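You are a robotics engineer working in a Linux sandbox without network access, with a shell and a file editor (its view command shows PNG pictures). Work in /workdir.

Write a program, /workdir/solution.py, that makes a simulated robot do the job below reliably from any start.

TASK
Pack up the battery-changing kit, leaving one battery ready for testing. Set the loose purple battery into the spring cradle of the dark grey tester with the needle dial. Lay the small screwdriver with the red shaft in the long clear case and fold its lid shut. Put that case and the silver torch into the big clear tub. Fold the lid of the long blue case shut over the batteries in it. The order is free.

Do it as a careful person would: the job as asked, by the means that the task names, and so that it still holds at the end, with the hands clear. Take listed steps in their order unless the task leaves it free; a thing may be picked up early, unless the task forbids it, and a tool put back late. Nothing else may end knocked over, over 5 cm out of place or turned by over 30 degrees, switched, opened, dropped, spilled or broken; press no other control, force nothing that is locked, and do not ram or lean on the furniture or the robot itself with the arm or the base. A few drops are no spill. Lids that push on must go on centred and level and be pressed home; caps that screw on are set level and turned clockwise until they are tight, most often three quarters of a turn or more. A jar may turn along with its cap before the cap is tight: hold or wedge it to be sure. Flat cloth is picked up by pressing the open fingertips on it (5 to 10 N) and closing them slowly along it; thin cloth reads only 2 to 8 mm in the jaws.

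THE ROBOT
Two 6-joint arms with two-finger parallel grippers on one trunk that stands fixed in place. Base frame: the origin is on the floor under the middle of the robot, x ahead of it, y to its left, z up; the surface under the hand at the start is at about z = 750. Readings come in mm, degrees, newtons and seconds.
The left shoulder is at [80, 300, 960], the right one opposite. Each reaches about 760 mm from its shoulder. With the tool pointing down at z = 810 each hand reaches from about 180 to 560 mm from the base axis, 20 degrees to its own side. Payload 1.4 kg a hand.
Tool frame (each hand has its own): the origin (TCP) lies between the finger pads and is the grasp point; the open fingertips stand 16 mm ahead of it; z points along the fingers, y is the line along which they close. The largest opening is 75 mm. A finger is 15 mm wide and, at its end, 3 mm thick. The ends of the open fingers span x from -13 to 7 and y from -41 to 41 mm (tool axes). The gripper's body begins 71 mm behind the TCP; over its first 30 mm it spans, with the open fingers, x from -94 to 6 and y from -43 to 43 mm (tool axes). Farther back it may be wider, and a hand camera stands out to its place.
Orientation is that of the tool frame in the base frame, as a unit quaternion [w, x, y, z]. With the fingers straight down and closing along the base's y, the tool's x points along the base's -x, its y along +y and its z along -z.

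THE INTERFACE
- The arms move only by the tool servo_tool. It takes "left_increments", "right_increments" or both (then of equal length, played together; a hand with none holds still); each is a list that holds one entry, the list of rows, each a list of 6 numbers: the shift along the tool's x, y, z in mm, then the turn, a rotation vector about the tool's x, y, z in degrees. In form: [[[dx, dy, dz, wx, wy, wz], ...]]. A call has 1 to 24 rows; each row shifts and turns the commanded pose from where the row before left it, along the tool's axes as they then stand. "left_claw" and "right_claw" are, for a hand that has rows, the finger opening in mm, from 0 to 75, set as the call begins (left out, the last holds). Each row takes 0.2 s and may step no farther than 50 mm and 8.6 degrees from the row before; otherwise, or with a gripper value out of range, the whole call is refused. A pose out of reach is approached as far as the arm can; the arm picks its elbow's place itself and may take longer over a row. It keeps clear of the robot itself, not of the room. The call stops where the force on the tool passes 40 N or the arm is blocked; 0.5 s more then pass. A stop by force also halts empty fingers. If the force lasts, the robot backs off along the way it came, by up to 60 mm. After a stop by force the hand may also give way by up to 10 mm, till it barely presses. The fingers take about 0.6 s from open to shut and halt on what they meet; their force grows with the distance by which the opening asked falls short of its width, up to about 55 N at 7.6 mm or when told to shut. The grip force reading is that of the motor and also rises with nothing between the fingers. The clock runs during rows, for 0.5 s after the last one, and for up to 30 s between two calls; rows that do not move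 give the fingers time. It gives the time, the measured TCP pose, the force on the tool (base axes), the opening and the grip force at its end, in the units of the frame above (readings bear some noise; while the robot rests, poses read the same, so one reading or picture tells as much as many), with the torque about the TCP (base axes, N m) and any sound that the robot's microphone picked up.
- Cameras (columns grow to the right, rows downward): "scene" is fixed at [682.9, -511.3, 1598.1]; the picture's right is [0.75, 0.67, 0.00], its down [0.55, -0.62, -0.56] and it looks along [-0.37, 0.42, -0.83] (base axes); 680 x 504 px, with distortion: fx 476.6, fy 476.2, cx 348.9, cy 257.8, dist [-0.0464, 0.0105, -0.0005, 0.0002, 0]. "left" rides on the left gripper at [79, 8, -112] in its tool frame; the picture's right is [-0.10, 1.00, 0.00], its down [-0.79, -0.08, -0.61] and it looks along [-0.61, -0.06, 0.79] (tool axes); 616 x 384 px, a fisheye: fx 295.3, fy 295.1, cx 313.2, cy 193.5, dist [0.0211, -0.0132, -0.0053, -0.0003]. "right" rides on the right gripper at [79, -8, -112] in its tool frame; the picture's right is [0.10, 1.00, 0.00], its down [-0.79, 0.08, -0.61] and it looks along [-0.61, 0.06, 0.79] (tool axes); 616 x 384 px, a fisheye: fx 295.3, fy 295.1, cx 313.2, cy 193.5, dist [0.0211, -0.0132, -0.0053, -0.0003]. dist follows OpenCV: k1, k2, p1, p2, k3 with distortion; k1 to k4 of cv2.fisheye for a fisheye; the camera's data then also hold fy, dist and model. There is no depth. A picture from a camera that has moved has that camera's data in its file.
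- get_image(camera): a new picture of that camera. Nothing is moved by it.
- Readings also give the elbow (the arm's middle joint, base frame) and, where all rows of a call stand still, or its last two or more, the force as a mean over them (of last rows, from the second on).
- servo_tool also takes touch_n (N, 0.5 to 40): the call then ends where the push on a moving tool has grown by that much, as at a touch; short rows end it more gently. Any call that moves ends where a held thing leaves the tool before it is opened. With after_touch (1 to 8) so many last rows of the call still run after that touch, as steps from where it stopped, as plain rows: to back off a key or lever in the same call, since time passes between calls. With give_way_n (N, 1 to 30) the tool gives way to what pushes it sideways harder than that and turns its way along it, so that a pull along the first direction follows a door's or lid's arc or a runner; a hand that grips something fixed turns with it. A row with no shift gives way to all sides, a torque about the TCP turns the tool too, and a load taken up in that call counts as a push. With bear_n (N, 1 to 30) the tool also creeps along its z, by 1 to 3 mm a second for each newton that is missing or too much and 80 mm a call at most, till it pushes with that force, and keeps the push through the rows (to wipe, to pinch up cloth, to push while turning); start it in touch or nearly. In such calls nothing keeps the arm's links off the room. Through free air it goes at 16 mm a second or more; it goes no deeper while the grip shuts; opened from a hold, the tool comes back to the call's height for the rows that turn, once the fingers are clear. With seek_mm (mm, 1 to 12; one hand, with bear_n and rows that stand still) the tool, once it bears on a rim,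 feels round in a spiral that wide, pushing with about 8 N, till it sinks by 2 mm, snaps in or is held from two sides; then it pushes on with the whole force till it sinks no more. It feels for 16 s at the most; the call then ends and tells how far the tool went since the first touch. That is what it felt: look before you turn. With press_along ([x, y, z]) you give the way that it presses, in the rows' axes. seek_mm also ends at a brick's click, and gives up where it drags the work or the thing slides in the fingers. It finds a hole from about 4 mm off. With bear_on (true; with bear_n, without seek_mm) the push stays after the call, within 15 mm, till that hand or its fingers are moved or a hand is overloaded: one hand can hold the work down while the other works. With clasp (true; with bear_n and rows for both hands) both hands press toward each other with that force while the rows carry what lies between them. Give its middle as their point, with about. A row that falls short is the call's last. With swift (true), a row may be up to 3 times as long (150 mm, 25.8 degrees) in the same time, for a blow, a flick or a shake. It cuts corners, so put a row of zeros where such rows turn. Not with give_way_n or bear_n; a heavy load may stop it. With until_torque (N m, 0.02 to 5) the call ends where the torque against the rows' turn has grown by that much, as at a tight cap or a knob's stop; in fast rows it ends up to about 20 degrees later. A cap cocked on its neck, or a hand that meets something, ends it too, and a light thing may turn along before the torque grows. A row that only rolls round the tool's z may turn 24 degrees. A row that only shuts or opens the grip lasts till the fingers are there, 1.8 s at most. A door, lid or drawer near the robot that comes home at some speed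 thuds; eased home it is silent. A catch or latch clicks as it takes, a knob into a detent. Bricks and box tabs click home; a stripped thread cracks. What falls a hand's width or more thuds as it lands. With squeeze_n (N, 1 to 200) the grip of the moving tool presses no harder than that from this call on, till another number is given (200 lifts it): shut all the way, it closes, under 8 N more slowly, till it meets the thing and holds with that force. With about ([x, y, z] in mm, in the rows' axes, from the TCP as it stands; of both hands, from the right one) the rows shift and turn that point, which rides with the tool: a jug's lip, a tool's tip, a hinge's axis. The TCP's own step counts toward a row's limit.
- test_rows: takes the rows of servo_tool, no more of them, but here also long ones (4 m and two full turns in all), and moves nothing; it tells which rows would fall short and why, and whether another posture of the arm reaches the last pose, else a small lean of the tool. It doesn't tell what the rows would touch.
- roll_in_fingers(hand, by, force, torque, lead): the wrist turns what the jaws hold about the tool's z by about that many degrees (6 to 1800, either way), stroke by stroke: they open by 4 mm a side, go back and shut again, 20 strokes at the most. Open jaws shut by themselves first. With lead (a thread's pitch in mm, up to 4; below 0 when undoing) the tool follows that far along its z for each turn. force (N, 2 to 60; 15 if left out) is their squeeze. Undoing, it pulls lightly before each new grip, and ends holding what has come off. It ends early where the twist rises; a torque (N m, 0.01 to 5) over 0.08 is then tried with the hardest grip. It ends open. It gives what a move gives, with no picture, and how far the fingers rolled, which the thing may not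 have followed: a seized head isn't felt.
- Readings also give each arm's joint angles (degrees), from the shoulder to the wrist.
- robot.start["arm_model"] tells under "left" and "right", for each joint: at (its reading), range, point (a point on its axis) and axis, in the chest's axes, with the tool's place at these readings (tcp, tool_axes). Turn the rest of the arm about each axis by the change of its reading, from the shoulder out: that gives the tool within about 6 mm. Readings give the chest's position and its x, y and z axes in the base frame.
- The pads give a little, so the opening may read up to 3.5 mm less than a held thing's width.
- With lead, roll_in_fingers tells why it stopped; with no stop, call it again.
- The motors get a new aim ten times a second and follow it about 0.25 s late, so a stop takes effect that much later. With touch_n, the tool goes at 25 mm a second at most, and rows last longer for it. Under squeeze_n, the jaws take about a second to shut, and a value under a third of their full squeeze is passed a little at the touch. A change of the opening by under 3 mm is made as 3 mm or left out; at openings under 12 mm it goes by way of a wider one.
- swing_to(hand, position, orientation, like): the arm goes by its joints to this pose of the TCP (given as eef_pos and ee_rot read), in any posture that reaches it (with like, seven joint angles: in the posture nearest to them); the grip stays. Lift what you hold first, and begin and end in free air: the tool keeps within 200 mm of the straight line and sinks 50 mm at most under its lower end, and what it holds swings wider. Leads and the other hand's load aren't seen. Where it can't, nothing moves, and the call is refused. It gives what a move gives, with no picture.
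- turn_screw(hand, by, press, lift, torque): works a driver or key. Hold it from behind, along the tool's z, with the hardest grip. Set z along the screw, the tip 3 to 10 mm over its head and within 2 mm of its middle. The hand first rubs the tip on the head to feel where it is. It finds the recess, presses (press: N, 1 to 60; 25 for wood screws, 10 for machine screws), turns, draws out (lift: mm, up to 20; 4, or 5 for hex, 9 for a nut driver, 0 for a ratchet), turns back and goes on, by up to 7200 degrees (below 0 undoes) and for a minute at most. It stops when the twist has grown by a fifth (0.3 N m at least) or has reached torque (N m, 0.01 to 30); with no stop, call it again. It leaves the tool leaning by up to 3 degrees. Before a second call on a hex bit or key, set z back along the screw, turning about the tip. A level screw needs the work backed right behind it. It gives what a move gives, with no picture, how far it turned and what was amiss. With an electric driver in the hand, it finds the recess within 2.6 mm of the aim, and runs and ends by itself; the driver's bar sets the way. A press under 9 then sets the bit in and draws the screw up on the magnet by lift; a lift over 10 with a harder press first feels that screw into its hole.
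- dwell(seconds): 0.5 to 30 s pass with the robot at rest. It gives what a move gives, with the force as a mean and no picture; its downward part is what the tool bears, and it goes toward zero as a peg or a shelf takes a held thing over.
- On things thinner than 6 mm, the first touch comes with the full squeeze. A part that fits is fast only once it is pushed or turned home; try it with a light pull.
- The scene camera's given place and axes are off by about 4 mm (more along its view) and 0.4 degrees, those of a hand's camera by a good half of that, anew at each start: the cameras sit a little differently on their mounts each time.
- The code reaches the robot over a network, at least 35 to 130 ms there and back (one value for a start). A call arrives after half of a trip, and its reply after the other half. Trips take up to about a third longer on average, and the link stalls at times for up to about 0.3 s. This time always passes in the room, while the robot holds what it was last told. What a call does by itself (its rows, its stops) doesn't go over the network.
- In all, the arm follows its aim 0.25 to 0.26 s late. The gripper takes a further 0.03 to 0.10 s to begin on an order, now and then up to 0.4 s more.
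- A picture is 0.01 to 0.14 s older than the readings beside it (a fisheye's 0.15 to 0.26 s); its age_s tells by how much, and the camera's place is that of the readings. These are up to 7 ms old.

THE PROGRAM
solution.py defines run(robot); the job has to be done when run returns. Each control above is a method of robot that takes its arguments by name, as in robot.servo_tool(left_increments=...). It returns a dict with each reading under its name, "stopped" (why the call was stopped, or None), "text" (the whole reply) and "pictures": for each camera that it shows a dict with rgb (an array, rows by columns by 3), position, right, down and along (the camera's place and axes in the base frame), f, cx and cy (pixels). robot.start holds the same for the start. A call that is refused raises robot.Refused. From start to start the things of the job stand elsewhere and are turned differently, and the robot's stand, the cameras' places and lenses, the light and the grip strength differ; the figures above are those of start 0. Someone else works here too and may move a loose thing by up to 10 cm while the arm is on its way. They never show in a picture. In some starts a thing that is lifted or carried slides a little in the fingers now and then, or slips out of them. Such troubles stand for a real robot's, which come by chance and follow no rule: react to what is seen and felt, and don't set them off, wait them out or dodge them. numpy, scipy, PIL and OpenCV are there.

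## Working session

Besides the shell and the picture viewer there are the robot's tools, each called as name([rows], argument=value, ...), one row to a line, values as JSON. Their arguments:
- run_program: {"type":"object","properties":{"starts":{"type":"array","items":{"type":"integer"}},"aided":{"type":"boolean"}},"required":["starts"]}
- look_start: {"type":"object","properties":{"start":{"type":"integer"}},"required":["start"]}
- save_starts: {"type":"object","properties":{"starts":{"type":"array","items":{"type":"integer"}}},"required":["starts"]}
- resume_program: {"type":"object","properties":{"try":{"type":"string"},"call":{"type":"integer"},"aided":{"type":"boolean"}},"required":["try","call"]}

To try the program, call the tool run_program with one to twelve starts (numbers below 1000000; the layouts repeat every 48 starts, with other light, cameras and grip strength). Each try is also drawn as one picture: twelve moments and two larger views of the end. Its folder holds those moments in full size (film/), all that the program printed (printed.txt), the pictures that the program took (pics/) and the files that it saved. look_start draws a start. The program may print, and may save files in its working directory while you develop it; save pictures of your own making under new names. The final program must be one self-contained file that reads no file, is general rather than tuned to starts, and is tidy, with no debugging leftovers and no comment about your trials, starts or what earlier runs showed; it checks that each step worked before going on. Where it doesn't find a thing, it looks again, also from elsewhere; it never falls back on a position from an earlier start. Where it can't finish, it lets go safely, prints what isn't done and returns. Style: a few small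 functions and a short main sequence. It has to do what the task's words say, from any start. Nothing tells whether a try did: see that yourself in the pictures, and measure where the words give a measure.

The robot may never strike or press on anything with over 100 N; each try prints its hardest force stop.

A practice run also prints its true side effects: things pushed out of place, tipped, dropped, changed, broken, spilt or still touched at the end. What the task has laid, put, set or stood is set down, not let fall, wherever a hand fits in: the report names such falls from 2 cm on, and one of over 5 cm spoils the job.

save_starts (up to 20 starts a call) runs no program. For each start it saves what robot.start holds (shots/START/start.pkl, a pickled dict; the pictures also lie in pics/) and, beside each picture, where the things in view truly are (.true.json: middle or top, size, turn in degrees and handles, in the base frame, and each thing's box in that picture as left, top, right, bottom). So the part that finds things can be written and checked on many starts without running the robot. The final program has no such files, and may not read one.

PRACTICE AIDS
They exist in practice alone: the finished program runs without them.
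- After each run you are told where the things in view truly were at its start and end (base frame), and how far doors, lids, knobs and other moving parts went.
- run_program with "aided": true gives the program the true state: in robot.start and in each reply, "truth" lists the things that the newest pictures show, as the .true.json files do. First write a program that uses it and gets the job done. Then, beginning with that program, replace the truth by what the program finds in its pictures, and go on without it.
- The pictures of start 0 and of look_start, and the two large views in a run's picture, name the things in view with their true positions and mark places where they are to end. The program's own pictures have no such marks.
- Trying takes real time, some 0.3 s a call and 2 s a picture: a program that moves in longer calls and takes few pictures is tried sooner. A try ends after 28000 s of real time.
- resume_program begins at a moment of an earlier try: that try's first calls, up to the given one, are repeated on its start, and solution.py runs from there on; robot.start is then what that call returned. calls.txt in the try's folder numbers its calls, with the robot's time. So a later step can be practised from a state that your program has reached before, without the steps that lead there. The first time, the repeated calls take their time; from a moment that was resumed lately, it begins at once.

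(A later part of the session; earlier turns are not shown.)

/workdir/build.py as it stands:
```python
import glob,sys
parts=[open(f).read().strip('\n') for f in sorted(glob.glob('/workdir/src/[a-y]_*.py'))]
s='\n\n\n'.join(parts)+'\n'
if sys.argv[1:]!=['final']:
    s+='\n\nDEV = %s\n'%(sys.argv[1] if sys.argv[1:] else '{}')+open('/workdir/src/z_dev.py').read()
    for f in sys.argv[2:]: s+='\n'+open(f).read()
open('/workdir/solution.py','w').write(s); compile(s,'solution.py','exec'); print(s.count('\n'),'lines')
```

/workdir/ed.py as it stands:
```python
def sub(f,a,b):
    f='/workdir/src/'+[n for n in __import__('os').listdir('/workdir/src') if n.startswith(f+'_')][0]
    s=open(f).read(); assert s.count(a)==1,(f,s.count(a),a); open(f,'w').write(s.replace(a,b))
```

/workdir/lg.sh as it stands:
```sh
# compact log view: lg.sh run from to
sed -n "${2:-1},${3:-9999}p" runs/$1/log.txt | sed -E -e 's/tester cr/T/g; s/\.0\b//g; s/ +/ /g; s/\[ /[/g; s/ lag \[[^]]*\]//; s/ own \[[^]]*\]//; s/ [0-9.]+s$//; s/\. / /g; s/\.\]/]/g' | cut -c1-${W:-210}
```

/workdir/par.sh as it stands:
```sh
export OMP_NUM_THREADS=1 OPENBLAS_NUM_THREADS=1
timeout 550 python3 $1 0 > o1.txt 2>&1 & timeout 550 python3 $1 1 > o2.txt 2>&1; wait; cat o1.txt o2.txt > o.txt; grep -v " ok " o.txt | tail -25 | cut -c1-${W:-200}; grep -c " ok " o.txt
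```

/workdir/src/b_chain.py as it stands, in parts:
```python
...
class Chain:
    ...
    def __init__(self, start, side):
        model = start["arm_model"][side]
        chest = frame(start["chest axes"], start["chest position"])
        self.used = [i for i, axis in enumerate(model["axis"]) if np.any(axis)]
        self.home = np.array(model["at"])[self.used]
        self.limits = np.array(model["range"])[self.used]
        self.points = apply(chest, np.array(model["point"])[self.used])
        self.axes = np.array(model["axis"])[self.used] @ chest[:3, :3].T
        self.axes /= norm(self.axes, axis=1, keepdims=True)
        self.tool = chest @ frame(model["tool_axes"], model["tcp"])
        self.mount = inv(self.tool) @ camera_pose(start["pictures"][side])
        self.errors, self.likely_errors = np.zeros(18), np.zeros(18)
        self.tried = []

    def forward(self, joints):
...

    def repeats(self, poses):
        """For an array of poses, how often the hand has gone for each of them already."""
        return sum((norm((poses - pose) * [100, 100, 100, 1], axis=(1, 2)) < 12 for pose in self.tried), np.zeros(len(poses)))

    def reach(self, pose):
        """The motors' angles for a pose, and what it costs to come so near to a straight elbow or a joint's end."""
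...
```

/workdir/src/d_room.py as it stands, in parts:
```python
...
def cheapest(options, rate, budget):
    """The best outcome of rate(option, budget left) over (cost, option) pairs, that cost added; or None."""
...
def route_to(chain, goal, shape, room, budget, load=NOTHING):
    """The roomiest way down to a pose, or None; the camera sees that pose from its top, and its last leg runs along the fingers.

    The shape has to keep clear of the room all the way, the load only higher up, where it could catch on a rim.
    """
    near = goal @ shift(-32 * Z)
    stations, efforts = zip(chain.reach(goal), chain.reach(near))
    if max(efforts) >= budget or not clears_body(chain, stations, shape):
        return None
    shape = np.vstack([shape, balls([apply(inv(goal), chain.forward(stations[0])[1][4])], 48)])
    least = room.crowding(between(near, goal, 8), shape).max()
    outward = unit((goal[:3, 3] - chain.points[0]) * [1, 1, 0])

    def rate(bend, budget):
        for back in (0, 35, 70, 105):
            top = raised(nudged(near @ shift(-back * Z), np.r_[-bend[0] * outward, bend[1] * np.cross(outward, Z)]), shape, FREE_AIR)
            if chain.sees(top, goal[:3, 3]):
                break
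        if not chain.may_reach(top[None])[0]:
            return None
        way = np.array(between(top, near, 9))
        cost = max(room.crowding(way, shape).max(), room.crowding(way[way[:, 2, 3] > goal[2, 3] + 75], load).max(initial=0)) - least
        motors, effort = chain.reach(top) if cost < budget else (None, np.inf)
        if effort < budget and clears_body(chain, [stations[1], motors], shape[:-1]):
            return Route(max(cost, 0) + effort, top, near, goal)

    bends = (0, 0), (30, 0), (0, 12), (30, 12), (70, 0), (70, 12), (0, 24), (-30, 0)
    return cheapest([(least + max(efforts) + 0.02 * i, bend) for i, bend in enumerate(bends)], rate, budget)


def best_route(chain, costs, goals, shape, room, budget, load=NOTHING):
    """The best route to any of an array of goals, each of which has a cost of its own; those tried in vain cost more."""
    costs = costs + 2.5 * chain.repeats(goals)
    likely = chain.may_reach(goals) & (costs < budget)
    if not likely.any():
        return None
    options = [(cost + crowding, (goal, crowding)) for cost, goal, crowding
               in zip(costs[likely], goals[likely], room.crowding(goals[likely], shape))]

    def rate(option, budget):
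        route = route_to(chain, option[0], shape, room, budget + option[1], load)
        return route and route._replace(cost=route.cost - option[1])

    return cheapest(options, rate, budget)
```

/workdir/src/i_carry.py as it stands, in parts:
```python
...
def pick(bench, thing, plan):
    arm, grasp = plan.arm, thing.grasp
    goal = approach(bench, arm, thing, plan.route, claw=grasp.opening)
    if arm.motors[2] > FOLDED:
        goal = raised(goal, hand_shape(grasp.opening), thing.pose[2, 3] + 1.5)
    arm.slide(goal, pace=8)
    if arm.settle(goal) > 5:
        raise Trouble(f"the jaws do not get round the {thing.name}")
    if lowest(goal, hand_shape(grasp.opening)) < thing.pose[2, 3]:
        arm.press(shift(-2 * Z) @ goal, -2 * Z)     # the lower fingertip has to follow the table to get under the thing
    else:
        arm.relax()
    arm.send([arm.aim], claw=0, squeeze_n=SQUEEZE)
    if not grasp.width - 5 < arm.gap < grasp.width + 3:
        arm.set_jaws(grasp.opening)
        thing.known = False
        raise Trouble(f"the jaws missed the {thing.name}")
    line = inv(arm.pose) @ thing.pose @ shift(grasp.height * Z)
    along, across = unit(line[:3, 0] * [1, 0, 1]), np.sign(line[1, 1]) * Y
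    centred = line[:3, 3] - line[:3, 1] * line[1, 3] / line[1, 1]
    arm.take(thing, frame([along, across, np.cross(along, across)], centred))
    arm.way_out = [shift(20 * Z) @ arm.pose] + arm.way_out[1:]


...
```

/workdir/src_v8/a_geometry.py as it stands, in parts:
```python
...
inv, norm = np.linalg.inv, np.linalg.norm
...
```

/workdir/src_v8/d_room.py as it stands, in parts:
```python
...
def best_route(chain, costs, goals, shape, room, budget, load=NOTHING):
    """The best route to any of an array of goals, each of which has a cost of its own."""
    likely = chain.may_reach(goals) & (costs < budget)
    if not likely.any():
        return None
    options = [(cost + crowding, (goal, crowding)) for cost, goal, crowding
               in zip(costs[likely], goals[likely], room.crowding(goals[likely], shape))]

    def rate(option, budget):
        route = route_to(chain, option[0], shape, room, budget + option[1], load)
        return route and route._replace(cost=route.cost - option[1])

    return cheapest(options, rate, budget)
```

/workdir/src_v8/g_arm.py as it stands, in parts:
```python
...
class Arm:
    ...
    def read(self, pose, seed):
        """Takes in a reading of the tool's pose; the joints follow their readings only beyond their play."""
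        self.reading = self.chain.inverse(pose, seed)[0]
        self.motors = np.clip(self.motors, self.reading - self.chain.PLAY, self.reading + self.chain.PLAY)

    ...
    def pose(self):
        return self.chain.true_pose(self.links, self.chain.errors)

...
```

resume_program(try="047_start117", call=196, aided=true)

```text
start 117: the program ran to its end; ended at 363 s after 62 calls; force stops 0; side effects: none; picture: runs/050_start117/film.png
truly, at the start (base frame, mm): doubtful battery middle [593.0, 226.0, 757.0], turned 178.0 degrees; tester cradle top [554.0, 86.0, 760.0], turned -90.0 degrees; small screwdriver middle [347.0, 59.0, 757.0], turned -176.0 degrees; clear case top [413.0, 172.0, 754.0], turned 15.0 degrees; clear case lid middle [402.0, 214.0, 804.0], turned to 95.0 degrees (shut 0.0, open 95.0); clear case middle [413.0, 172.0, 759.0], turned 15.0 degrees; clear plastic tub middle [418.0, -151.0, 808.0], turned -90.0 degrees; torch middle [237.0, -153.0, 772.0], turned 94.0 degrees; blue case lid middle [433.0, -401.0, 808.0], turned to 90.0 degrees (shut 0.0, open 95.0); new battery middle [386.0, -337.0, 761.0], turned -91.0 degrees; new battery middle [403.0, -343.0, 761.0], turned 94.0 degrees; new battery middle [370.0, -335.0, 761.0], turned -88.0 degrees; blue case middle [390.0, -401.0, 760.0], turned -90.0 degrees; tester cradle spring middle [554.0, 111.0, 767.0], slid to -0.0 (shut 0.0, open 6.0); notebook middle [580.0, -480.0, 756.0], turned -6.0 degrees; test button middle [578.0, 89.0, 773.0], slid to -0.0 (shut 0.0, open 3.0)
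truly, at the end (base frame, mm): doubtful battery middle [553.0, 72.0, 767.0], turned -88.0 degrees; tester cradle top [552.0, 72.0, 760.0], turned -88.0 degrees; small screwdriver middle [403.0, -148.0, 766.0], turned -180.0 degrees; clear case top [418.0, -172.0, 762.0], turned 0.0 degrees; clear case lid middle [418.0, -170.0, 782.0], turned to -0.0 degrees (shut 0.0, open 95.0); clear case middle [418.0, -172.0, 767.0], turned 0.0 degrees; clear plastic tub middle [418.0, -151.0, 808.0], turned -90.0 degrees; torch middle [417.0, -96.0, 776.0], turned 0.0 degrees; blue case lid middle [389.0, -401.0, 775.0], turned to -0.0 degrees (shut 0.0, open 95.0); new battery middle [370.0, -335.0, 761.0], turned -88.0 degrees; new battery middle [386.0, -337.0, 761.0], turned -91.0 degrees; new battery middle [403.0, -343.0, 761.0], turned 94.0 degrees; test button middle [576.0, 76.0, 773.0], slid to -0.0 (shut 0.0, open 3.0); tester cradle spring middle [551.0, 100.0, 767.0], slid to 2.8 (shut 0.0, open 6.0); battery tester middle [588.0, 76.0, 764.0], turned -88.0 degrees; blue case middle [389.0, -401.0, 760.0], turned -90.0 degrees
truly, parts that move: clear case lid turns from 0 (shut) to 95 (open) degrees: 95 at the start, -0 to 95 on the way, -0 at the end; blue case lid turns from 0 (shut) to 95 (open) degrees: 90 at the start, -0 to 90 on the way, -0 at the end; tester cradle spring slides from 0 (shut) to 6 (open) mm: -0 at the start, -0 to 2.8 on the way, 2.8 at the end; test button slides from 0 (shut) to 3 (open) mm: -0 at the start, -0 to -0 on the way, -0 at the end; forward button slides from 0 (shut) to 2 (open) mm: -0 at the start, -0 to -0 on the way, -0 at the end; reverse button slides from 0 (shut) to 2 (open) mm: -0 at the start, -0 to -0 on the way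, -0 at the end
```

```bash
cd /workdir; bash lg.sh 050_start117 1 9999 | grep -v -E "look|scene|search" | sed -E 's/ yaw -?[0-9]+ span/ span/' | cut -c1-160 | head -22
```

```text
== stow_torch t 0 call 196
 approach right torch holding None cost 3.6 goal (237.8 -173.4 771.2) x [-12.4 97.5 18.7] z [18.7 20.8 -96 ]
 #197 t285.5 l (300.5 571.3 924.5) z [10.6 5.4 -99.3] F [3.4 3.6 0.6] gap 74.9 0 
 #198 t287.5 l (184.5 597.1 930.3) z [1.4 -1.1 -100 ] F [2 3.3 -0.6] gap 74.9 0.1 
 #199 t291.7 r (232 -179.1 913.4) z [19.1 20.8 -95.9] F [1.8 -0.8 1.7] gap 74.9 0.1 
 #200 t292.5 r (231.5 -178.9 913) z [18.9 21 -95.9] F [0.3 0.8 -0.2] gap 74.9 0 
 #203 t294.2 r (231.5 -178.8 912.8) z [19 21 -95.9] F [-0.2 -0.7 0.4] gap 46.1 0 
 #204 t296.4 r (230.5 -181.4 800.2) z [18.1 20.1 -96.3] F [-1.2 -0.1 2 ] gap 46.1 0 
 #207 t297.9 r (232.6 -182.9 801.2) z [18.7 20.3 -96.1] F [0.8 -0.7 -5.6] gap 46.1 0.1 
 settled [-0.8 -0.3 -0.7 -0.2 0.1 0.1]
 #208 t299.3 r (237.7 -176.8 771.3) z [17.9 20.2 -96.3] F [-0.2 -1 4.4] gap 46.1 0 
 #209 t300.1 r (239 -176.4 773.1) z [18.7 20.5 -96.1] F [1.6 -0.3 -2.2] gap 46.1 0.2 
 settled [-0.3 -0.4 -0.1 -0.1 0.1 0 ]
 #210 t301.1 r (238.1 -176.4 772.8) z [18.4 20.5 -96.1] F [0.2 0 -0.1] gap 46.1 0 
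 #211 t303 r (238.8 -176.9 773.1) z [18.4 20.5 -96.1] F [-0.6 0.6 0.4] gap 28.8 30.9 
 approach right None holding torch cost 0 goal (311.8 87.3 773.7) x [92.3 -33.6 19 ] z [17.8 -6.5 -98.2]
 #212 t305.1 r (230.5 -181.2 911) z [18.6 20.3 -96.1] F [-0.2 0.8 -4.6] gap 28.8 31 torch>230,-157,910,95/45 | inhand [2.7 -1.3 0 ] span 45/43
 #213 t310.5 r (310.2 -36.9 940.3) z [12.7 0.2 -99.2] F [-3.2 -6.5 -3.8] gap 28.8 30.6 torch>315,-64,936,-83/86 | inhand [6.3 1.7 1.8] span 86/57
 #214 t313.3 r (305.8 89.7 911.9) z [18 -6.1 -98.2] F [-2 -6.2 -3.5] gap 28.8 30.5 torch>331,79,912,-20/53 | inhand [5.9 -1.5 1.4] span 53/44
 #215 t314.1 r (305.9 90.2 912) z [18 -5.8 -98.2] F [1.1 1.3 -2.7] gap 28.8 30.7 inhand [6 -2 1.2] span 53/44
 #218 t316.8 r (305.2 87.8 804.3) z [18 -6.8 -98.1] F [0.1 0.3 0.5] gap 28.8 30.3 torch>330,77,804,-20/53 | inhand [5.5 -1.6 0.9] span 53/44
 #219 t317.6 r (305 88.1 803.5) z [17.8 -6.7 -98.2] F [-4 -7.9 -0.7] gap 28.8 30.7 inhand [5.8 -1.9 1.7] span 53/44
```

```bash
cd /workdir; python3 - <<'E'
exec(open('ed.py').read())
sub('b','''    def repeats(self, poses):
        """For an array of poses, how often the hand has gone for each of them already."""
        return sum((norm((poses - pose) * [100, 100, 100, 1], axis=(1, 2)) < 12 for pose in self.tried), np.zeros(len(poses)))

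''','')
sub('b','''        self.tried = []
''','''        self.tried = []     # the poses that the hand has gone for; after trouble another is preferred
''')
sub('d','''a cost of its own; those tried in vain cost more."""
    costs = costs + 2.5 * chain.repeats(goals)
''','''a cost of its own."""
''')
sub('d','''    bends = (0, 0), (30, 0), (0, 12), (30, 12), (70, 0), (70, 12), (0, 24), (-30, 0)
    return cheapest([(least + max(efforts) + 0.02 * i, bend)''','''    bends = (0, 0), (30, 0), (0, 12), (30, 12), (70, 0), (70, 12), (0, 24), (-30, 0)
    repeats = sum(norm((goal - old) * [100, 100, 100, 1]) < 12 for old in chain.tried)
    return cheapest([(least + max(efforts) + 2.5 * repeats + 0.02 * i, bend)''')
sub('i','thing.pose[2, 3] + 1.5)','thing.pose[2, 3] + 2.5)')
E
python3 build.py "dict(states=1)"; time bash par.sh fake.py | tail -15 | cut -c1-200
```

```text
1956 lines
48
real	4m2.721s
user	7m12.810s
sys	0m0.537s
```

run_program(starts=[124,125,126,127,128,129,130,131,132,133], aided=true)

```text
start 124: the program ran to its end; ended at 325 s after 229 calls; force stops 0; side effects: none; picture: runs/051_start124/film.png
truly, at the start (base frame, mm): doubtful battery middle [571.0, 310.0, 757.0], turned 11.0 degrees; tester cradle top [604.0, 110.0, 760.0], turned -90.0 degrees; small screwdriver middle [267.0, 92.0, 757.0], turned 104.0 degrees; clear case top [436.0, 246.0, 754.0], turned 132.0 degrees; clear case lid middle [404.0, 217.0, 804.0], turned to 95.0 degrees (shut 0.0, open 95.0); clear case middle [436.0, 246.0, 759.0], turned 132.0 degrees; clear plastic tub middle [496.0, -107.0, 808.0], turned -173.0 degrees; torch middle [283.0, -100.0, 772.0], turned 102.0 degrees; blue case lid middle [483.0, -377.0, 808.0], turned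 to 90.0 degrees (shut 0.0, open 95.0); new battery middle [420.0, -311.0, 761.0], turned -88.0 degrees; new battery middle [436.0, -313.0, 761.0], turned -91.0 degrees; new battery middle [453.0, -319.0, 761.0], turned 94.0 degrees; blue case middle [440.0, -377.0, 760.0], turned -90.0 degrees; notebook middle [630.0, -480.0, 756.0], turned -6.0 degrees; remote control middle [612.0, 590.0, 763.0], turned -86.0 degrees; plastic pot plant middle [614.0, 684.0, 823.0], turned -90.0 degrees
truly, at the end (base frame, mm): doubtful battery middle [602.0, 101.0, 767.0], turned -89.0 degrees; tester cradle top [601.0, 101.0, 760.0], turned -88.0 degrees; small screwdriver middle [499.0, -107.0, 765.0], turned -83.0 degrees; clear case top [508.0, -105.0, 758.0], turned -83.0 degrees; clear case lid middle [507.0, -105.0, 778.0], turned to -0.0 degrees (shut 0.0, open 95.0); clear case middle [508.0, -105.0, 763.0], turned -83.0 degrees; clear plastic tub middle [496.0, -107.0, 808.0], turned -173.0 degrees; torch middle [432.0, -111.0, 776.0], turned -84.0 degrees; blue case lid middle [439.0, -377.0, 775.0], turned to -0.0 degrees (shut 0.0, open 95.0); blue case middle [440.0, -377.0, 760.0], turned -90.0 degrees; new battery middle [420.0, -311.0, 761.0], turned -88.0 degrees; yellow duster middle [523.0, -742.0, 751.0], its own corners [[413.0, -649.0, 751.0], [428.0, -846.0, 752.0], [626.0, -831.0, 752.0], [611.0, -635.0, 752.0]], 100% lying open; new battery middle [436.0, -313.0, 761.0], turned -91.0 degrees; new battery middle [453.0, -319.0, 761.0], turned 94.0 degrees
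truly, parts that move: clear case lid turns from 0 (shut) to 95 (open) degrees: 95 at the start, -0 to 95 on the way, -0 at the end; blue case lid turns from 0 (shut) to 95 (open) degrees: 90 at the start, -0 to 90 on the way, -0 at the end; reverse button slides from 0 (shut) to 2 (open) mm: -0 at the start, -0 to -0 on the way, -0 at the end; test button slides from 0 (shut) to 3 (open) mm: -0 at the start, -0 to -0 on the way, -0 at the end; forward button slides from 0 (shut) to 2 (open) mm: -0 at the start, -0 to -0 on the way, -0 at the end; tester cradle spring slides from 0 (shut) to 6 (open) mm: -0 at the start, -0 to 3.5 on the way, 3.5 at the end; tester needle turns from -50 (shut) to 50 (open) degrees: -50 at the start, -50 to -50 on the way, -50 at the end; pink case lid turns from 0 (shut) to 95 (open) degrees: -0 at the start, -0 to -0 on the way, -0 at the end

start 125: the program ran to its end; ended at 360 s after 257 calls; force stops 0; side effects: none; picture: runs/051_start125/film.png
truly, at the start (base frame, mm): doubtful battery middle [623.0, 347.0, 757.0], turned -129.0 degrees; tester cradle top [554.0, 253.0, 760.0], turned -90.0 degrees; small screwdriver middle [216.0, 244.0, 757.0], turned 108.0 degrees; clear case top [409.0, 267.0, 754.0], turned -3.0 degrees; clear case lid middle [411.0, 310.0, 804.0], turned to 95.0 degrees (shut 0.0, open 95.0); clear case middle [409.0, 267.0, 759.0], turned -3.0 degrees; clear plastic tub middle [424.0, 26.0, 808.0], turned 90.0 degrees; torch middle [240.0, -24.0, 772.0], turned -90.0 degrees; blue case lid middle [433.0, -234.0, 808.0], turned to 90.0 degrees (shut 0.0, open 95.0); blue case middle [390.0, -234.0, 760.0], turned -90.0 degrees; new battery middle [403.0, -176.0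, 761.0], turned 94.0 degrees; new battery middle [386.0, -170.0, 761.0], turned -91.0 degrees; new battery middle [370.0, -168.0, 761.0], turned -88.0 degrees; notebook middle [580.0, -480.0, 756.0], turned -6.0 degrees; plastic pot plant middle [564.0, 684.0, 823.0], turned -90.0 degrees; remote control middle [562.0, 590.0, 763.0], turned -86.0 degrees
truly, at the end (base frame, mm): doubtful battery middle [559.0, 243.0, 767.0], turned -93.0 degrees; tester cradle top [557.0, 243.0, 760.0], turned -93.0 degrees; small screwdriver middle [408.0, 7.0, 765.0], turned -177.0 degrees; clear case top [424.0, 14.0, 758.0], turned 0.0 degrees; clear case lid middle [424.0, 13.0, 778.0], turned to -0.0 degrees (shut 0.0, open 95.0); clear case middle [424.0, 14.0, 763.0], turned 0.0 degrees; clear plastic tub middle [424.0, 26.0, 808.0], turned 90.0 degrees; torch middle [419.0, 89.0, 776.0], turned -1.0 degrees; blue case lid middle [389.0, -234.0, 775.0], turned to -0.0 degrees (shut 0.0, open 95.0); yellow duster middle [473.0, -742.0, 751.0], its own corners [[363.0, -649.0, 751.0], [378.0, -846.0, 752.0], [576.0, -831.0, 752.0], [561.0, -635.0, 752.0]], 100% lying open; plastic pot plant middle [564.0, 684.0, 823.0], turned -90.0 degrees; remote control middle [562.0, 590.0, 763.0], turned -86.0 degrees; forward button middle [595.0, 601.0, 777.0], slid to -0.0 (shut 0.0, open 2.0); reverse button middle [596.0, 584.0, 777.0], slid to -0.0 (shut 0.0, open 2.0); notebook middle [580.0, -480.0, 756.0], turned -6.0 degrees
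truly, parts that move: clear case lid turns from 0 (shut) to 95 (open) degrees: 95 at the start, -0 to 95 on the way, -0 at the end; blue case lid turns from 0 (shut) to 95 (open) degrees: 90 at the start, -0 to 90 on the way, -0 at the end; tester cradle spring slides from 0 (shut) to 6 (open) mm: -0 at the start, -0 to 3.5 on the way, 2.8 at the end; test button slides from 0 (shut) to 3 (open) mm: -0 at the start, -0 to -0 on the way, -0 at the end; reverse button slides from 0 (shut) to 2 (open) mm: -0 at the start, -0 to -0 on the way, -0 at the end; forward button slides from 0 (shut) to 2 (open) mm: -0 at the start, -0 to -0 on the way, -0 at the end; tester needle turns from -50 (shut) to 50 (open) degrees: -50 at the start, -50 to -50 on the way, -50 at the end; pink case lid turns from 0 (shut) to 95 (open) degrees: -0 at the start, -0 to -0 on the way, -0 at the end
stow_case: the clear case slipped out of the fingers

start 126: the program ran to its end; ended at 379 s after 277 calls; force stops 0; side effects: none; picture: runs/051_start126/film.png
truly, at the start (base frame, mm): doubtful battery middle [618.0, 239.0, 757.0], turned -132.0 degrees; tester cradle top [604.0, 118.0, 760.0], turned -90.0 degrees; small screwdriver middle [284.0, 218.0, 757.0], turned -108.0 degrees; clear case top [480.0, 221.0, 754.0], turned 68.0 degrees; clear case lid middle [440.0, 237.0, 804.0], turned to 95.0 degrees (shut 0.0, open 95.0); clear case middle [480.0, 221.0, 759.0], turned 68.0 degrees; clear plastic tub middle [520.0, -93.0, 808.0], turned -3.0 degrees; torch middle [288.0, -215.0, 772.0], turned 126.0 degrees; blue case lid middle [483.0, -369.0, 808.0], turned to 90.0 degrees (shut 0.0, open 95.0); new battery middle [420.0, -303.0, 761.0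], turned -88.0 degrees; new battery middle [436.0, -305.0, 761.0], turned -91.0 degrees; new battery middle [453.0, -311.0, 761.0], turned 94.0 degrees; blue case middle [440.0, -369.0, 760.0], turned -90.0 degrees; tester cradle spring middle [604.0, 143.0, 767.0], slid to -0.0 (shut 0.0, open 6.0); test button middle [628.0, 121.0, 773.0], slid to -0.0 (shut 0.0, open 3.0); battery tester middle [640.0, 121.0, 764.0], turned -90.0 degrees
truly, at the end (base frame, mm): doubtful battery middle [610.0, 111.0, 767.0], turned -86.0 degrees; tester cradle top [609.0, 111.0, 760.0], turned -86.0 degrees; small screwdriver middle [604.0, -135.0, 766.0], turned 90.0 degrees; clear case top [628.0, -102.0, 760.0], turned 90.0 degrees; clear case lid middle [627.0, -102.0, 781.0], turned to -0.0 degrees (shut 0.0, open 95.0); clear case middle [628.0, -102.0, 766.0], turned 90.0 degrees; clear plastic tub middle [611.0, -102.0, 808.0], turned -3.0 degrees; torch middle [565.0, -106.0, 776.0], turned 86.0 degrees; blue case lid middle [439.0, -369.0, 775.0], turned to -0.0 degrees (shut 0.0, open 95.0); blue case middle [439.0, -369.0, 760.0], turned -90.0 degrees; new battery middle [420.0, -303.0, 761.0], turned -88.0 degrees; new battery middle [436.0, -305.0, 761.0], turned -91.0 degrees; new battery middle [453.0, -311.0, 761.0], turned 94.0 degrees; yellow duster middle [523.0, -792.0, 751.0], its own corners [[413.0, -699.0, 751.0], [428.0, -896.0, 752.0], [626.0, -881.0, 752.0], [611.0, -685.0, 752.0]], 100% lying open
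truly, parts that move: clear case lid turns from 0 (shut) to 95 (open) degrees: 95 at the start, -0 to 95.1 on the way, -0 at the end; blue case lid turns from 0 (shut) to 95 (open) degrees: 90 at the start, -0 to 90 on the way, -0 at the end; tester cradle spring slides from 0 (shut) to 6 (open) mm: -0 at the start, -0 to 3.5 on the way, 2.8 at the end; test button slides from 0 (shut) to 3 (open) mm: -0 at the start, -0 to -0 on the way, -0 at the end; reverse button slides from 0 (shut) to 2 (open) mm: -0 at the start, -0 to -0 on the way, -0 at the end; forward button slides from 0 (shut) to 2 (open) mm: -0 at the start, -0 to -0 on the way, -0 at the end; tester needle turns from -50 (shut) to 50 (open) degrees: -50 at the start, -50 to -50 on the way, -50 at the end; pink case lid turns from 0 (shut) to 95 (open) degrees: -0 at the start, -0 to -0 on the way, -0 at the end
stow_case: the tub has been moved

start 127: the program ran to its end; ended at 376 s after 263 calls; force stops 0; side effects: none; picture: runs/051_start127/film.png
truly, at the start (base frame, mm): doubtful battery middle [634.0, 372.0, 757.0], turned -139.0 degrees; tester cradle top [604.0, 137.0, 760.0], turned -90.0 degrees; small screwdriver middle [275.0, 268.0, 757.0], turned 118.0 degrees; clear case top [479.0, 223.0, 754.0], turned -84.0 degrees; clear case lid middle [522.0, 228.0, 804.0], turned to 95.0 degrees (shut 0.0, open 95.0); clear case middle [479.0, 223.0, 759.0], turned -84.0 degrees; clear plastic tub middle [548.0, -81.0, 808.0], turned 83.0 degrees; torch middle [290.0, -140.0, 772.0], turned -90.0 degrees; blue case lid middle [483.0, -350.0, 808.0], turned to 90.0 degrees (shut 0.0, open 95.0); new battery middle [420.0, -284.0, 761.0], turned -88.0 degrees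; new battery middle [436.0, -286.0, 761.0], turned -91.0 degrees; new battery middle [453.0, -292.0, 761.0], turned 94.0 degrees; blue case middle [440.0, -350.0, 760.0], turned -90.0 degrees; notebook middle [630.0, -480.0, 756.0], turned -6.0 degrees; remote control middle [612.0, 590.0, 763.0], turned -86.0 degrees; plastic pot plant middle [614.0, 684.0, 823.0], turned -90.0 degrees
truly, at the end (base frame, mm): doubtful battery middle [606.0, 128.0, 767.0], turned -89.0 degrees; tester cradle top [606.0, 129.0, 760.0], turned -89.0 degrees; small screwdriver middle [539.0, -85.0, 769.0], turned 82.0 degrees; clear case top [564.0, -85.0, 765.0], turned 82.0 degrees; clear case lid middle [562.0, -85.0, 785.0], turned to -0.0 degrees (shut 0.0, open 95.0); clear case middle [563.0, -85.0, 770.0], turned 82.0 degrees; clear plastic tub middle [547.0, -82.0, 808.0], turned 83.0 degrees; torch middle [493.0, -88.0, 776.0], turned -97.0 degrees; blue case lid middle [439.0, -350.0, 775.0], turned to -0.0 degrees (shut 0.0, open 95.0); blue case middle [440.0, -350.0, 760.0], turned -90.0 degrees; yellow duster middle [523.0, -742.0, 751.0], its own corners [[413.0, -649.0, 751.0], [428.0, -846.0, 752.0], [626.0, -831.0, 752.0], [611.0, -635.0, 752.0]], 100% lying open; new battery middle [420.0, -284.0, 761.0], turned -88.0 degrees; new battery middle [436.0, -286.0, 761.0], turned -91.0 degrees; new battery middle [453.0, -292.0, 761.0], turned 94.0 degrees
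truly, parts that move: clear case lid turns from 0 (shut) to 95 (open) degrees: 95 at the start, -0 to 95.1 on the way, -0 at the end; blue case lid turns from 0 (shut) to 95 (open) degrees: 90 at the start, -0 to 90 on the way, -0 at the end; test button slides from 0 (shut) to 3 (open) mm: -0 at the start, -0 to -0 on the way, -0 at the end; tester cradle spring slides from 0 (shut) to 6 (open) mm: -0 at the start, -0 to 3.6 on the way, 2.8 at the end; reverse button slides from 0 (shut) to 2 (open) mm: -0 at the start, -0 to -0 on the way, -0 at the end; forward button slides from 0 (shut) to 2 (open) mm: -0 at the start, -0 to -0 on the way, -0 at the end; tester needle turns from -50 (shut) to 50 (open) degrees: -50 at the start, -50 to -50 on the way, -50 at the end; pink case lid turns from 0 (shut) to 95 (open) degrees: -0 at the start, -0 to -0 on the way, -0 at the end
stow_case: the clear case is not where it was

start 128: the program ran to its end; ended at 292 s after 213 calls; force stops 0; side effects: none; picture: runs/051_start128/film.png
truly, at the start (base frame, mm): doubtful battery middle [403.0, 191.0, 757.0], turned -2.0 degrees; tester cradle top [554.0, 81.0, 760.0], turned -90.0 degrees; small screwdriver middle [229.0, 150.0, 757.0], turned -70.0 degrees; clear case top [389.0, 103.0, 754.0], turned 9.0 degrees; clear case lid middle [382.0, 146.0, 804.0], turned to 95.0 degrees (shut 0.0, open 95.0); clear case middle [389.0, 103.0, 759.0], turned 9.0 degrees; clear plastic tub middle [560.0, -130.0, 808.0], turned -82.0 degrees; torch middle [265.0, -218.0, 772.0], turned -2.0 degrees; blue case lid middle [433.0, -406.0, 808.0], turned to 90.0 degrees (shut 0.0, open 95.0); new battery middle [386.0, -342.0, 761.0], turned -91.0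 degrees; new battery middle [370.0, -340.0, 761.0], turned -88.0 degrees; new battery middle [403.0, -348.0, 761.0], turned 94.0 degrees; blue case middle [390.0, -406.0, 760.0], turned -90.0 degrees; notebook middle [580.0, -430.0, 756.0], turned -6.0 degrees; tester cradle spring middle [554.0, 106.0, 767.0], slid to -0.0 (shut 0.0, open 6.0); test button middle [578.0, 84.0, 773.0], slid to -0.0 (shut 0.0, open 3.0)
truly, at the end (base frame, mm): doubtful battery middle [553.0, 68.0, 767.0], turned -88.0 degrees; tester cradle top [552.0, 68.0, 760.0], turned -87.0 degrees; small screwdriver middle [575.0, -124.0, 772.0], turned 97.0 degrees; clear case top [583.0, -126.0, 766.0], turned -82.0 degrees; clear case lid middle [580.0, -126.0, 786.0], turned to -0.0 degrees (shut 0.0, open 95.0); clear case middle [582.0, -126.0, 771.0], turned -82.0 degrees; clear plastic tub middle [564.0, -129.0, 808.0], turned -83.0 degrees; torch middle [507.0, -124.0, 776.0], turned -83.0 degrees; blue case lid middle [389.0, -406.0, 775.0], turned to -0.0 degrees (shut 0.0, open 95.0); blue case middle [390.0, -406.0, 760.0], turned -90.0 degrees; yellow duster middle [473.0, -692.0, 751.0], its own corners [[363.0, -599.0, 751.0], [378.0, -796.0, 752.0], [576.0, -781.0, 752.0], [561.0, -585.0, 752.0]], 100% lying open; new battery middle [370.0, -340.0, 761.0], turned -88.0 degrees; new battery middle [386.0, -342.0, 761.0], turned -91.0 degrees; new battery middle [403.0, -348.0, 761.0], turned 94.0 degrees; remote control middle [562.0, 640.0, 763.0], turned -86.0 degrees; plastic pot plant middle [564.0, 734.0, 823.0], turned -90.0 degrees
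truly, parts that move: clear case lid turns from 0 (shut) to 95 (open) degrees: 95 at the start, -0 to 95.1 on the way, -0 at the end; blue case lid turns from 0 (shut) to 95 (open) degrees: 90 at the start, -0 to 90 on the way, -0 at the end; tester cradle spring slides from 0 (shut) to 6 (open) mm: -0 at the start, -0 to 3.5 on the way, 2.8 at the end; test button slides from 0 (shut) to 3 (open) mm: -0 at the start, -0 to -0 on the way, -0 at the end; reverse button slides from 0 (shut) to 2 (open) mm: -0 at the start, -0 to -0 on the way, -0 at the end; forward button slides from 0 (shut) to 2 (open) mm: -0 at the start, -0 to -0 on the way, -0 at the end; tester needle turns from -50 (shut) to 50 (open) degrees: -50 at the start, -50 to -50 on the way, -50 at the end; pink case lid turns from 0 (shut) to 95 (open) degrees: -0 at the start, -0 to -0 on the way, -0 at the end

start 129: the program ran to its end; ended at 381 s after 260 calls; force stops 0; side effects: none; picture: runs/051_start129/film.png
truly, at the start (base frame, mm): doubtful battery middle [586.0, 215.0, 757.0], turned 107.0 degrees; tester cradle top [654.0, 83.0, 760.0], turned -90.0 degrees; small screwdriver middle [335.0, 206.0, 757.0], turned 80.0 degrees; clear case top [480.0, 108.0, 754.0], turned 10.0 degrees; clear case lid middle [472.0, 150.0, 804.0], turned to 95.0 degrees (shut 0.0, open 95.0); clear case middle [480.0, 108.0, 759.0], turned 10.0 degrees; clear plastic tub middle [537.0, -121.0, 808.0], turned 177.0 degrees; torch middle [332.0, -265.0, 772.0], turned -77.0 degrees; blue case lid middle [533.0, -404.0, 808.0], turned to 90.0 degrees (shut 0.0, open 95.0); new battery middle [470.0, -338.0, 761.0], turned -88.0 degrees; new battery middle [486.0, -340.0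, 761.0], turned -91.0 degrees; new battery middle [503.0, -346.0, 761.0], turned 94.0 degrees; blue case middle [490.0, -404.0, 760.0], turned -90.0 degrees; notebook middle [680.0, -480.0, 756.0], turned -6.0 degrees; test button middle [678.0, 86.0, 773.0], slid to -0.0 (shut 0.0, open 3.0); battery tester middle [690.0, 86.0, 764.0], turned -90.0 degrees
truly, at the end (base frame, mm): doubtful battery middle [655.0, 72.0, 767.0], turned -89.0 degrees; tester cradle top [655.0, 72.0, 760.0], turned -89.0 degrees; small screwdriver middle [526.0, -154.0, 765.0], turned 89.0 degrees; clear case top [551.0, -121.0, 759.0], turned 89.0 degrees; clear case lid middle [551.0, -121.0, 779.0], turned to -0.0 degrees (shut 0.0, open 95.0); clear case middle [550.0, -121.0, 765.0], turned 89.0 degrees; clear plastic tub middle [537.0, -121.0, 808.0], turned 177.0 degrees; torch middle [480.0, -119.0, 776.0], turned 87.0 degrees; blue case lid middle [489.0, -404.0, 775.0], turned to -0.0 degrees (shut 0.0, open 95.0); blue case middle [490.0, -404.0, 760.0], turned -90.0 degrees; new battery middle [470.0, -338.0, 761.0], turned -88.0 degrees; new battery middle [486.0, -340.0, 761.0], turned -91.0 degrees
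truly, parts that move: clear case lid turns from 0 (shut) to 95 (open) degrees: 95 at the start, -0 to 95 on the way, -0 at the end; blue case lid turns from 0 (shut) to 95 (open) degrees: 90 at the start, -0 to 90 on the way, -0 at the end; test button slides from 0 (shut) to 3 (open) mm: -0 at the start, -0 to -0 on the way, -0 at the end; reverse button slides from 0 (shut) to 2 (open) mm: -0 at the start, -0 to -0 on the way, -0 at the end; forward button slides from 0 (shut) to 2 (open) mm: -0 at the start, -0 to -0 on the way, -0 at the end; tester cradle spring slides from 0 (shut) to 6 (open) mm: -0 at the start, -0 to 3.6 on the way, 2.8 at the end; tester needle turns from -50 (shut) to 50 (open) degrees: -50 at the start, -50 to -50 on the way, -50 at the end; pink case lid turns from 0 (shut) to 95 (open) degrees: -0 at the start, -0 to -0 on the way, -0 at the end

start 130: the program ran to its end; ended at 338 s after 242 calls; force stops 0; side effects: none; picture: runs/051_start130/film.png
truly, at the start (base frame, mm): doubtful battery middle [586.0, 380.0, 757.0], turned 166.0 degrees; tester cradle top [604.0, 204.0, 760.0], turned -90.0 degrees; small screwdriver middle [294.0, 162.0, 757.0], turned -111.0 degrees; clear case top [477.0, 258.0, 754.0], turned 103.0 degrees; clear case lid middle [435.0, 249.0, 804.0], turned to 95.0 degrees (shut 0.0, open 95.0); clear case middle [477.0, 258.0, 759.0], turned 103.0 degrees; clear plastic tub middle [480.0, -13.0, 808.0], turned -90.0 degrees; torch middle [282.0, -41.0, 772.0], turned 93.0 degrees; blue case lid middle [483.0, -283.0, 808.0], turned to 90.0 degrees (shut 0.0, open 95.0); blue case middle [440.0, -283.0, 760.0], turned -90.0 degrees; new battery middle [420.0, -217.0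, 761.0], turned -88.0 degrees; new battery middle [436.0, -219.0, 761.0], turned -91.0 degrees; new battery middle [453.0, -225.0, 761.0], turned 94.0 degrees; notebook middle [630.0, -430.0, 756.0], turned -6.0 degrees; remote control middle [612.0, 640.0, 763.0], turned -86.0 degrees; reverse button middle [646.0, 634.0, 777.0], slid to -0.0 (shut 0.0, open 2.0)
truly, at the end (base frame, mm): doubtful battery middle [600.0, 196.0, 767.0], turned -90.0 degrees; tester cradle top [600.0, 196.0, 760.0], turned -89.0 degrees; small screwdriver middle [496.0, -18.0, 767.0], turned 180.0 degrees; clear case top [480.0, -43.0, 768.0], turned 0.0 degrees; clear case lid middle [480.0, -37.0, 788.0], turned to -0.0 degrees (shut 0.0, open 95.0); clear case middle [480.0, -41.0, 773.0], turned 0.0 degrees; clear plastic tub middle [480.0, -13.0, 808.0], turned -90.0 degrees; torch middle [474.0, 45.0, 776.0], turned -1.0 degrees; blue case lid middle [439.0, -283.0, 775.0], turned to -0.0 degrees (shut 0.0, open 95.0); yellow duster middle [523.0, -692.0, 751.0], its own corners [[413.0, -599.0, 751.0], [428.0, -796.0, 752.0], [626.0, -781.0, 752.0], [611.0, -585.0, 752.0]], 100% lying open
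truly, parts that move: clear case lid turns from 0 (shut) to 95 (open) degrees: 95 at the start, -0 to 95 on the way, -0 at the end; blue case lid turns from 0 (shut) to 95 (open) degrees: 90 at the start, -0 to 90 on the way, -0 at the end; reverse button slides from 0 (shut) to 2 (open) mm: -0 at the start, -0 to -0 on the way, -0 at the end; tester cradle spring slides from 0 (shut) to 6 (open) mm: -0 at the start, -0 to 3.6 on the way, 2.8 at the end; test button slides from 0 (shut) to 3 (open) mm: -0 at the start, -0 to -0 on the way, -0 at the end; tester needle turns from -50 (shut) to 50 (open) degrees: -50 at the start, -50 to -50 on the way, -50 at the end; forward button slides from 0 (shut) to 2 (open) mm: -0 at the start, -0 to -0 on the way, -0 at the end; pink case lid turns from 0 (shut) to 95 (open) degrees: -0 at the start, -0 to -0 on the way, -0 at the end

start 131: the program ran to its end; ended at 385 s after 284 calls; force stops 0; side effects: none; picture: runs/051_start131/film.png
truly, at the start (base frame, mm): doubtful battery middle [568.0, 324.0, 757.0], turned 165.0 degrees; tester cradle top [554.0, 116.0, 760.0], turned -90.0 degrees; small screwdriver middle [237.0, 135.0, 757.0], turned 101.0 degrees; clear case top [382.0, 215.0, 754.0], turned 116.0 degrees; clear case lid middle [343.0, 196.0, 804.0], turned to 95.0 degrees (shut 0.0, open 95.0); clear case middle [382.0, 215.0, 759.0], turned 116.0 degrees; clear plastic tub middle [468.0, -108.0, 808.0], turned 95.0 degrees; torch middle [249.0, -183.0, 772.0], turned -110.0 degrees; blue case lid middle [433.0, -371.0, 808.0], turned to 90.0 degrees (shut 0.0, open 95.0); new battery middle [386.0, -307.0, 761.0], turned -91.0 degrees; new battery middle [403.0,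 -313.0, 761.0], turned 94.0 degrees; new battery middle [370.0, -305.0, 761.0], turned -88.0 degrees; blue case middle [390.0, -371.0, 760.0], turned -90.0 degrees; remote control middle [562.0, 540.0, 763.0], turned -86.0 degrees; plastic pot plant middle [564.0, 634.0, 823.0], turned -90.0 degrees; forward button middle [595.0, 551.0, 777.0], slid to -0.0 (shut 0.0, open 2.0)
truly, at the end (base frame, mm): doubtful battery middle [552.0, 109.0, 767.0], turned -89.0 degrees; tester cradle top [552.0, 109.0, 760.0], turned -88.0 degrees; small screwdriver middle [463.0, -93.0, 765.0], turned -176.0 degrees; clear case top [467.0, -96.0, 758.0], turned -175.0 degrees; clear case lid middle [467.0, -95.0, 778.0], turned to -0.0 degrees (shut 0.0, open 95.0); clear case middle [467.0, -96.0, 763.0], turned -175.0 degrees; clear plastic tub middle [468.0, -108.0, 808.0], turned 95.0 degrees; torch middle [476.0, -166.0, 776.0], turned -175.0 degrees; blue case lid middle [389.0, -371.0, 775.0], turned to -0.0 degrees (shut 0.0, open 95.0); blue case middle [390.0, -371.0, 760.0], turned -90.0 degrees; yellow duster middle [473.0, -792.0, 751.0], its own corners [[363.0, -699.0, 751.0], [378.0, -896.0, 752.0], [576.0, -881.0, 752.0], [561.0, -685.0, 752.0]], 100% lying open; new battery middle [370.0, -305.0, 761.0], turned -88.0 degrees; new battery middle [386.0, -307.0, 761.0], turned -91.0 degrees; new battery middle [403.0, -313.0, 761.0], turned 94.0 degrees
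truly, parts that move: clear case lid turns from 0 (shut) to 95 (open) degrees: 95 at the start, -0 to 95.3 on the way, -0 at the end; blue case lid turns from 0 (shut) to 95 (open) degrees: 90 at the start, -0 to 90 on the way, -0 at the end; forward button slides from 0 (shut) to 2 (open) mm: -0 at the start, -0 to -0 on the way, -0 at the end; test button slides from 0 (shut) to 3 (open) mm: -0 at the start, -0 to -0 on the way, -0 at the end; tester cradle spring slides from 0 (shut) to 6 (open) mm: -0 at the start, -0 to 3.5 on the way, 2.8 at the end; reverse button slides from 0 (shut) to 2 (open) mm: -0 at the start, -0 to -0 on the way, -0 at the end; tester needle turns from -50 (shut) to 50 (open) degrees: -50 at the start, -50 to -50 on the way, -50 at the end; pink case lid turns from 0 (shut) to 95 (open) degrees: -0 at the start, -0 to -0 on the way, -0 at the end
stow_torch: the torch slipped out of the fingers

start 132: the program ran to its end; ended at 603 s after 416 calls; force stops 0; side effects: none; picture: runs/051_start132/film.png
truly, at the start (base frame, mm): doubtful battery middle [694.0, 221.0, 757.0], turned 38.0 degrees; tester cradle top [604.0, 88.0, 760.0], turned -90.0 degrees; small screwdriver middle [285.0, 51.0, 757.0], turned 60.0 degrees; clear case top [494.0, 210.0, 754.0], turned -107.0 degrees; clear case lid middle [535.0, 197.0, 804.0], turned to 95.0 degrees (shut 0.0, open 95.0); clear case middle [494.0, 210.0, 759.0], turned -107.0 degrees; clear plastic tub middle [480.0, -129.0, 808.0], turned -90.0 degrees; torch middle [300.0, -195.0, 772.0], turned -91.0 degrees; blue case lid middle [483.0, -399.0, 808.0], turned to 90.0 degrees (shut 0.0, open 95.0); new battery middle [420.0, -333.0, 761.0],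 turned -88.0 degrees; new battery middle [436.0, -335.0, 761.0], turned -91.0 degrees; new battery middle [453.0, -341.0, 761.0], turned 94.0 degrees; blue case middle [440.0, -399.0, 760.0], turned -90.0 degrees; notebook middle [630.0, -430.0, 756.0], turned -6.0 degrees; test button middle [628.0, 91.0, 773.0], slid to -0.0 (shut 0.0, open 3.0); battery tester middle [640.0, 91.0, 764.0], turned -90.0 degrees
truly, at the end (base frame, mm): doubtful battery middle [604.0, 79.0, 767.0], turned -87.0 degrees; tester cradle top [603.0, 79.0, 760.0], turned -86.0 degrees; small screwdriver middle [261.0, 122.0, 761.0], turned 140.0 degrees; clear case top [301.0, 119.0, 754.0], turned 140.0 degrees; clear case lid middle [302.0, 120.0, 774.0], turned to -0.0 degrees (shut 0.0, open 95.0); clear case middle [301.0, 119.0, 759.0], turned 140.0 degrees; clear plastic tub middle [552.0, -165.0, 808.0], turned -90.0 degrees; torch middle [565.0, -210.0, 776.0], turned 179.0 degrees; blue case lid middle [439.0, -399.0, 775.0], turned to -0.0 degrees (shut 0.0, open 95.0); blue case middle [440.0, -399.0, 760.0], turned -90.0 degrees; yellow duster middle [523.0, -692.0, 751.0], its own corners [[413.0, -599.0, 751.0], [428.0, -796.0, 752.0], [626.0, -781.0, 752.0], [611.0, -585.0, 752.0]], 100% lying open; new battery middle [420.0, -333.0, 761.0], turned -88.0 degrees; new battery middle [436.0, -335.0, 761.0], turned -91.0 degrees; new battery middle [453.0, -341.0, 761.0], turned 94.0 degrees
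truly, parts that move: clear case lid turns from 0 (shut) to 95 (open) degrees: 95 at the start, -0 to 95.2 on the way, -0 at the end; blue case lid turns from 0 (shut) to 95 (open) degrees: 90 at the start, -0 to 90 on the way, -0 at the end; test button slides from 0 (shut) to 3 (open) mm: -0 at the start, -0 to -0 on the way, -0 at the end; reverse button slides from 0 (shut) to 2 (open) mm: -0 at the start, -0 to -0 on the way, -0 at the end; tester cradle spring slides from 0 (shut) to 6 (open) mm: -0 at the start, -0 to 3.6 on the way, 2.8 at the end; tester needle turns from -50 (shut) to 50 (open) degrees: -50 at the start, -50 to -50 on the way, -50 at the end; pink case lid turns from 0 (shut) to 95 (open) degrees: -0 at the start, -0 to -0 on the way, -0 at the end
stow_case: the tub is not where it was
stow_case: the tub is nowhere to be seen
stow_case: the tub is nowhere to be seen
stow_case: the tub is nowhere to be seen
stow_case: something is in the way of the clear case
stow_case: the torch is nowhere to be seen
stow_case: the torch is nowhere to be seen
stow_case: the torch is nowhere to be seen
Not done: put the clear case into the tub

start 133: the program ran to its end; ended at 327 s after 236 calls; force stops 0; side effects: none; picture: runs/051_start133/film.png
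truly, at the start (base frame, mm): doubtful battery middle [646.0, 253.0, 757.0], turned 75.0 degrees; tester cradle top [604.0, 44.0, 760.0], turned -90.0 degrees; small screwdriver middle [269.0, 178.0, 757.0], turned -112.0 degrees; clear case top [430.0, 212.0, 754.0], turned -85.0 degrees; clear case lid middle [473.0, 216.0, 804.0], turned to 95.0 degrees (shut 0.0, open 95.0); clear case middle [430.0, 212.0, 759.0], turned -85.0 degrees; clear plastic tub middle [588.0, -168.0, 808.0], turned 11.0 degrees; torch middle [296.0, -146.0, 772.0], turned -77.0 degrees; blue case lid middle [483.0, -443.0, 808.0], turned to 90.0 degrees (shut 0.0, open 95.0); new battery middle [420.0, -377.0, 761.0], turned -88.0 degrees; new battery middle [436.0, -379.0, 761.0], turned -91.0 degrees; new battery middle [453.0, -385.0, 761.0], turned 94.0 degrees; blue case middle [440.0, -443.0, 760.0], turned -90.0 degrees; notebook middle [630.0, -480.0, 756.0], turned -6.0 degrees; test button middle [628.0, 47.0, 773.0], slid to -0.0 (shut 0.0, open 3.0); plush bee middle [717.0, 467.0, 778.0]
truly, at the end (base frame, mm): doubtful battery middle [608.0, 34.0, 767.0], turned -90.0 degrees; tester cradle top [607.0, 34.0, 760.0], turned -89.0 degrees; small screwdriver middle [582.0, -198.0, 765.0], turned 102.0 degrees; clear case top [599.0, -164.0, 758.0], turned 102.0 degrees; clear case lid middle [599.0, -164.0, 778.0], turned to -0.0 degrees (shut 0.0, open 95.0); clear case middle [599.0, -164.0, 763.0], turned 102.0 degrees; clear plastic tub middle [587.0, -167.0, 808.0], turned 11.0 degrees; torch middle [524.0, -165.0, 776.0], turned -80.0 degrees; blue case lid middle [439.0, -443.0, 775.0], turned to -0.0 degrees (shut 0.0, open 95.0); blue case middle [440.0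, -443.0, 760.0], turned -90.0 degrees; new battery middle [420.0, -377.0, 761.0], turned -88.0 degrees; new battery middle [436.0, -379.0, 761.0], turned -91.0 degrees; new battery middle [453.0, -385.0, 761.0], turned 94.0 degrees; yellow duster middle [523.0, -742.0, 751.0], its own corners [[413.0, -649.0, 751.0], [428.0, -846.0, 752.0], [626.0, -831.0, 752.0], [611.0, -635.0, 752.0]], 100% lying open
truly, parts that move: clear case lid turns from 0 (shut) to 95 (open) degrees: 95 at the start, -0 to 95 on the way, -0 at the end; blue case lid turns from 0 (shut) to 95 (open) degrees: 90 at the start, -0 to 90 on the way, -0 at the end; test button slides from 0 (shut) to 3 (open) mm: -0 at the start, -0 to -0 on the way, -0 at the end; reverse button slides from 0 (shut) to 2 (open) mm: -0 at the start, -0 to -0 on the way, -0 at the end; forward button slides from 0 (shut) to 2 (open) mm: -0 at the start, -0 to -0 on the way, -0 at the end; tester cradle spring slides from 0 (shut) to 6 (open) mm: -0 at the start, -0 to 3.5 on the way, 2.8 at the end; tester needle turns from -50 (shut) to 50 (open) degrees: -50 at the start, -50 to -50 on the way, -50 at the end; pink case lid turns from 0 (shut) to 95 (open) degrees: -0 at the start, -0 to -0 on the way, -0 at the end
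```

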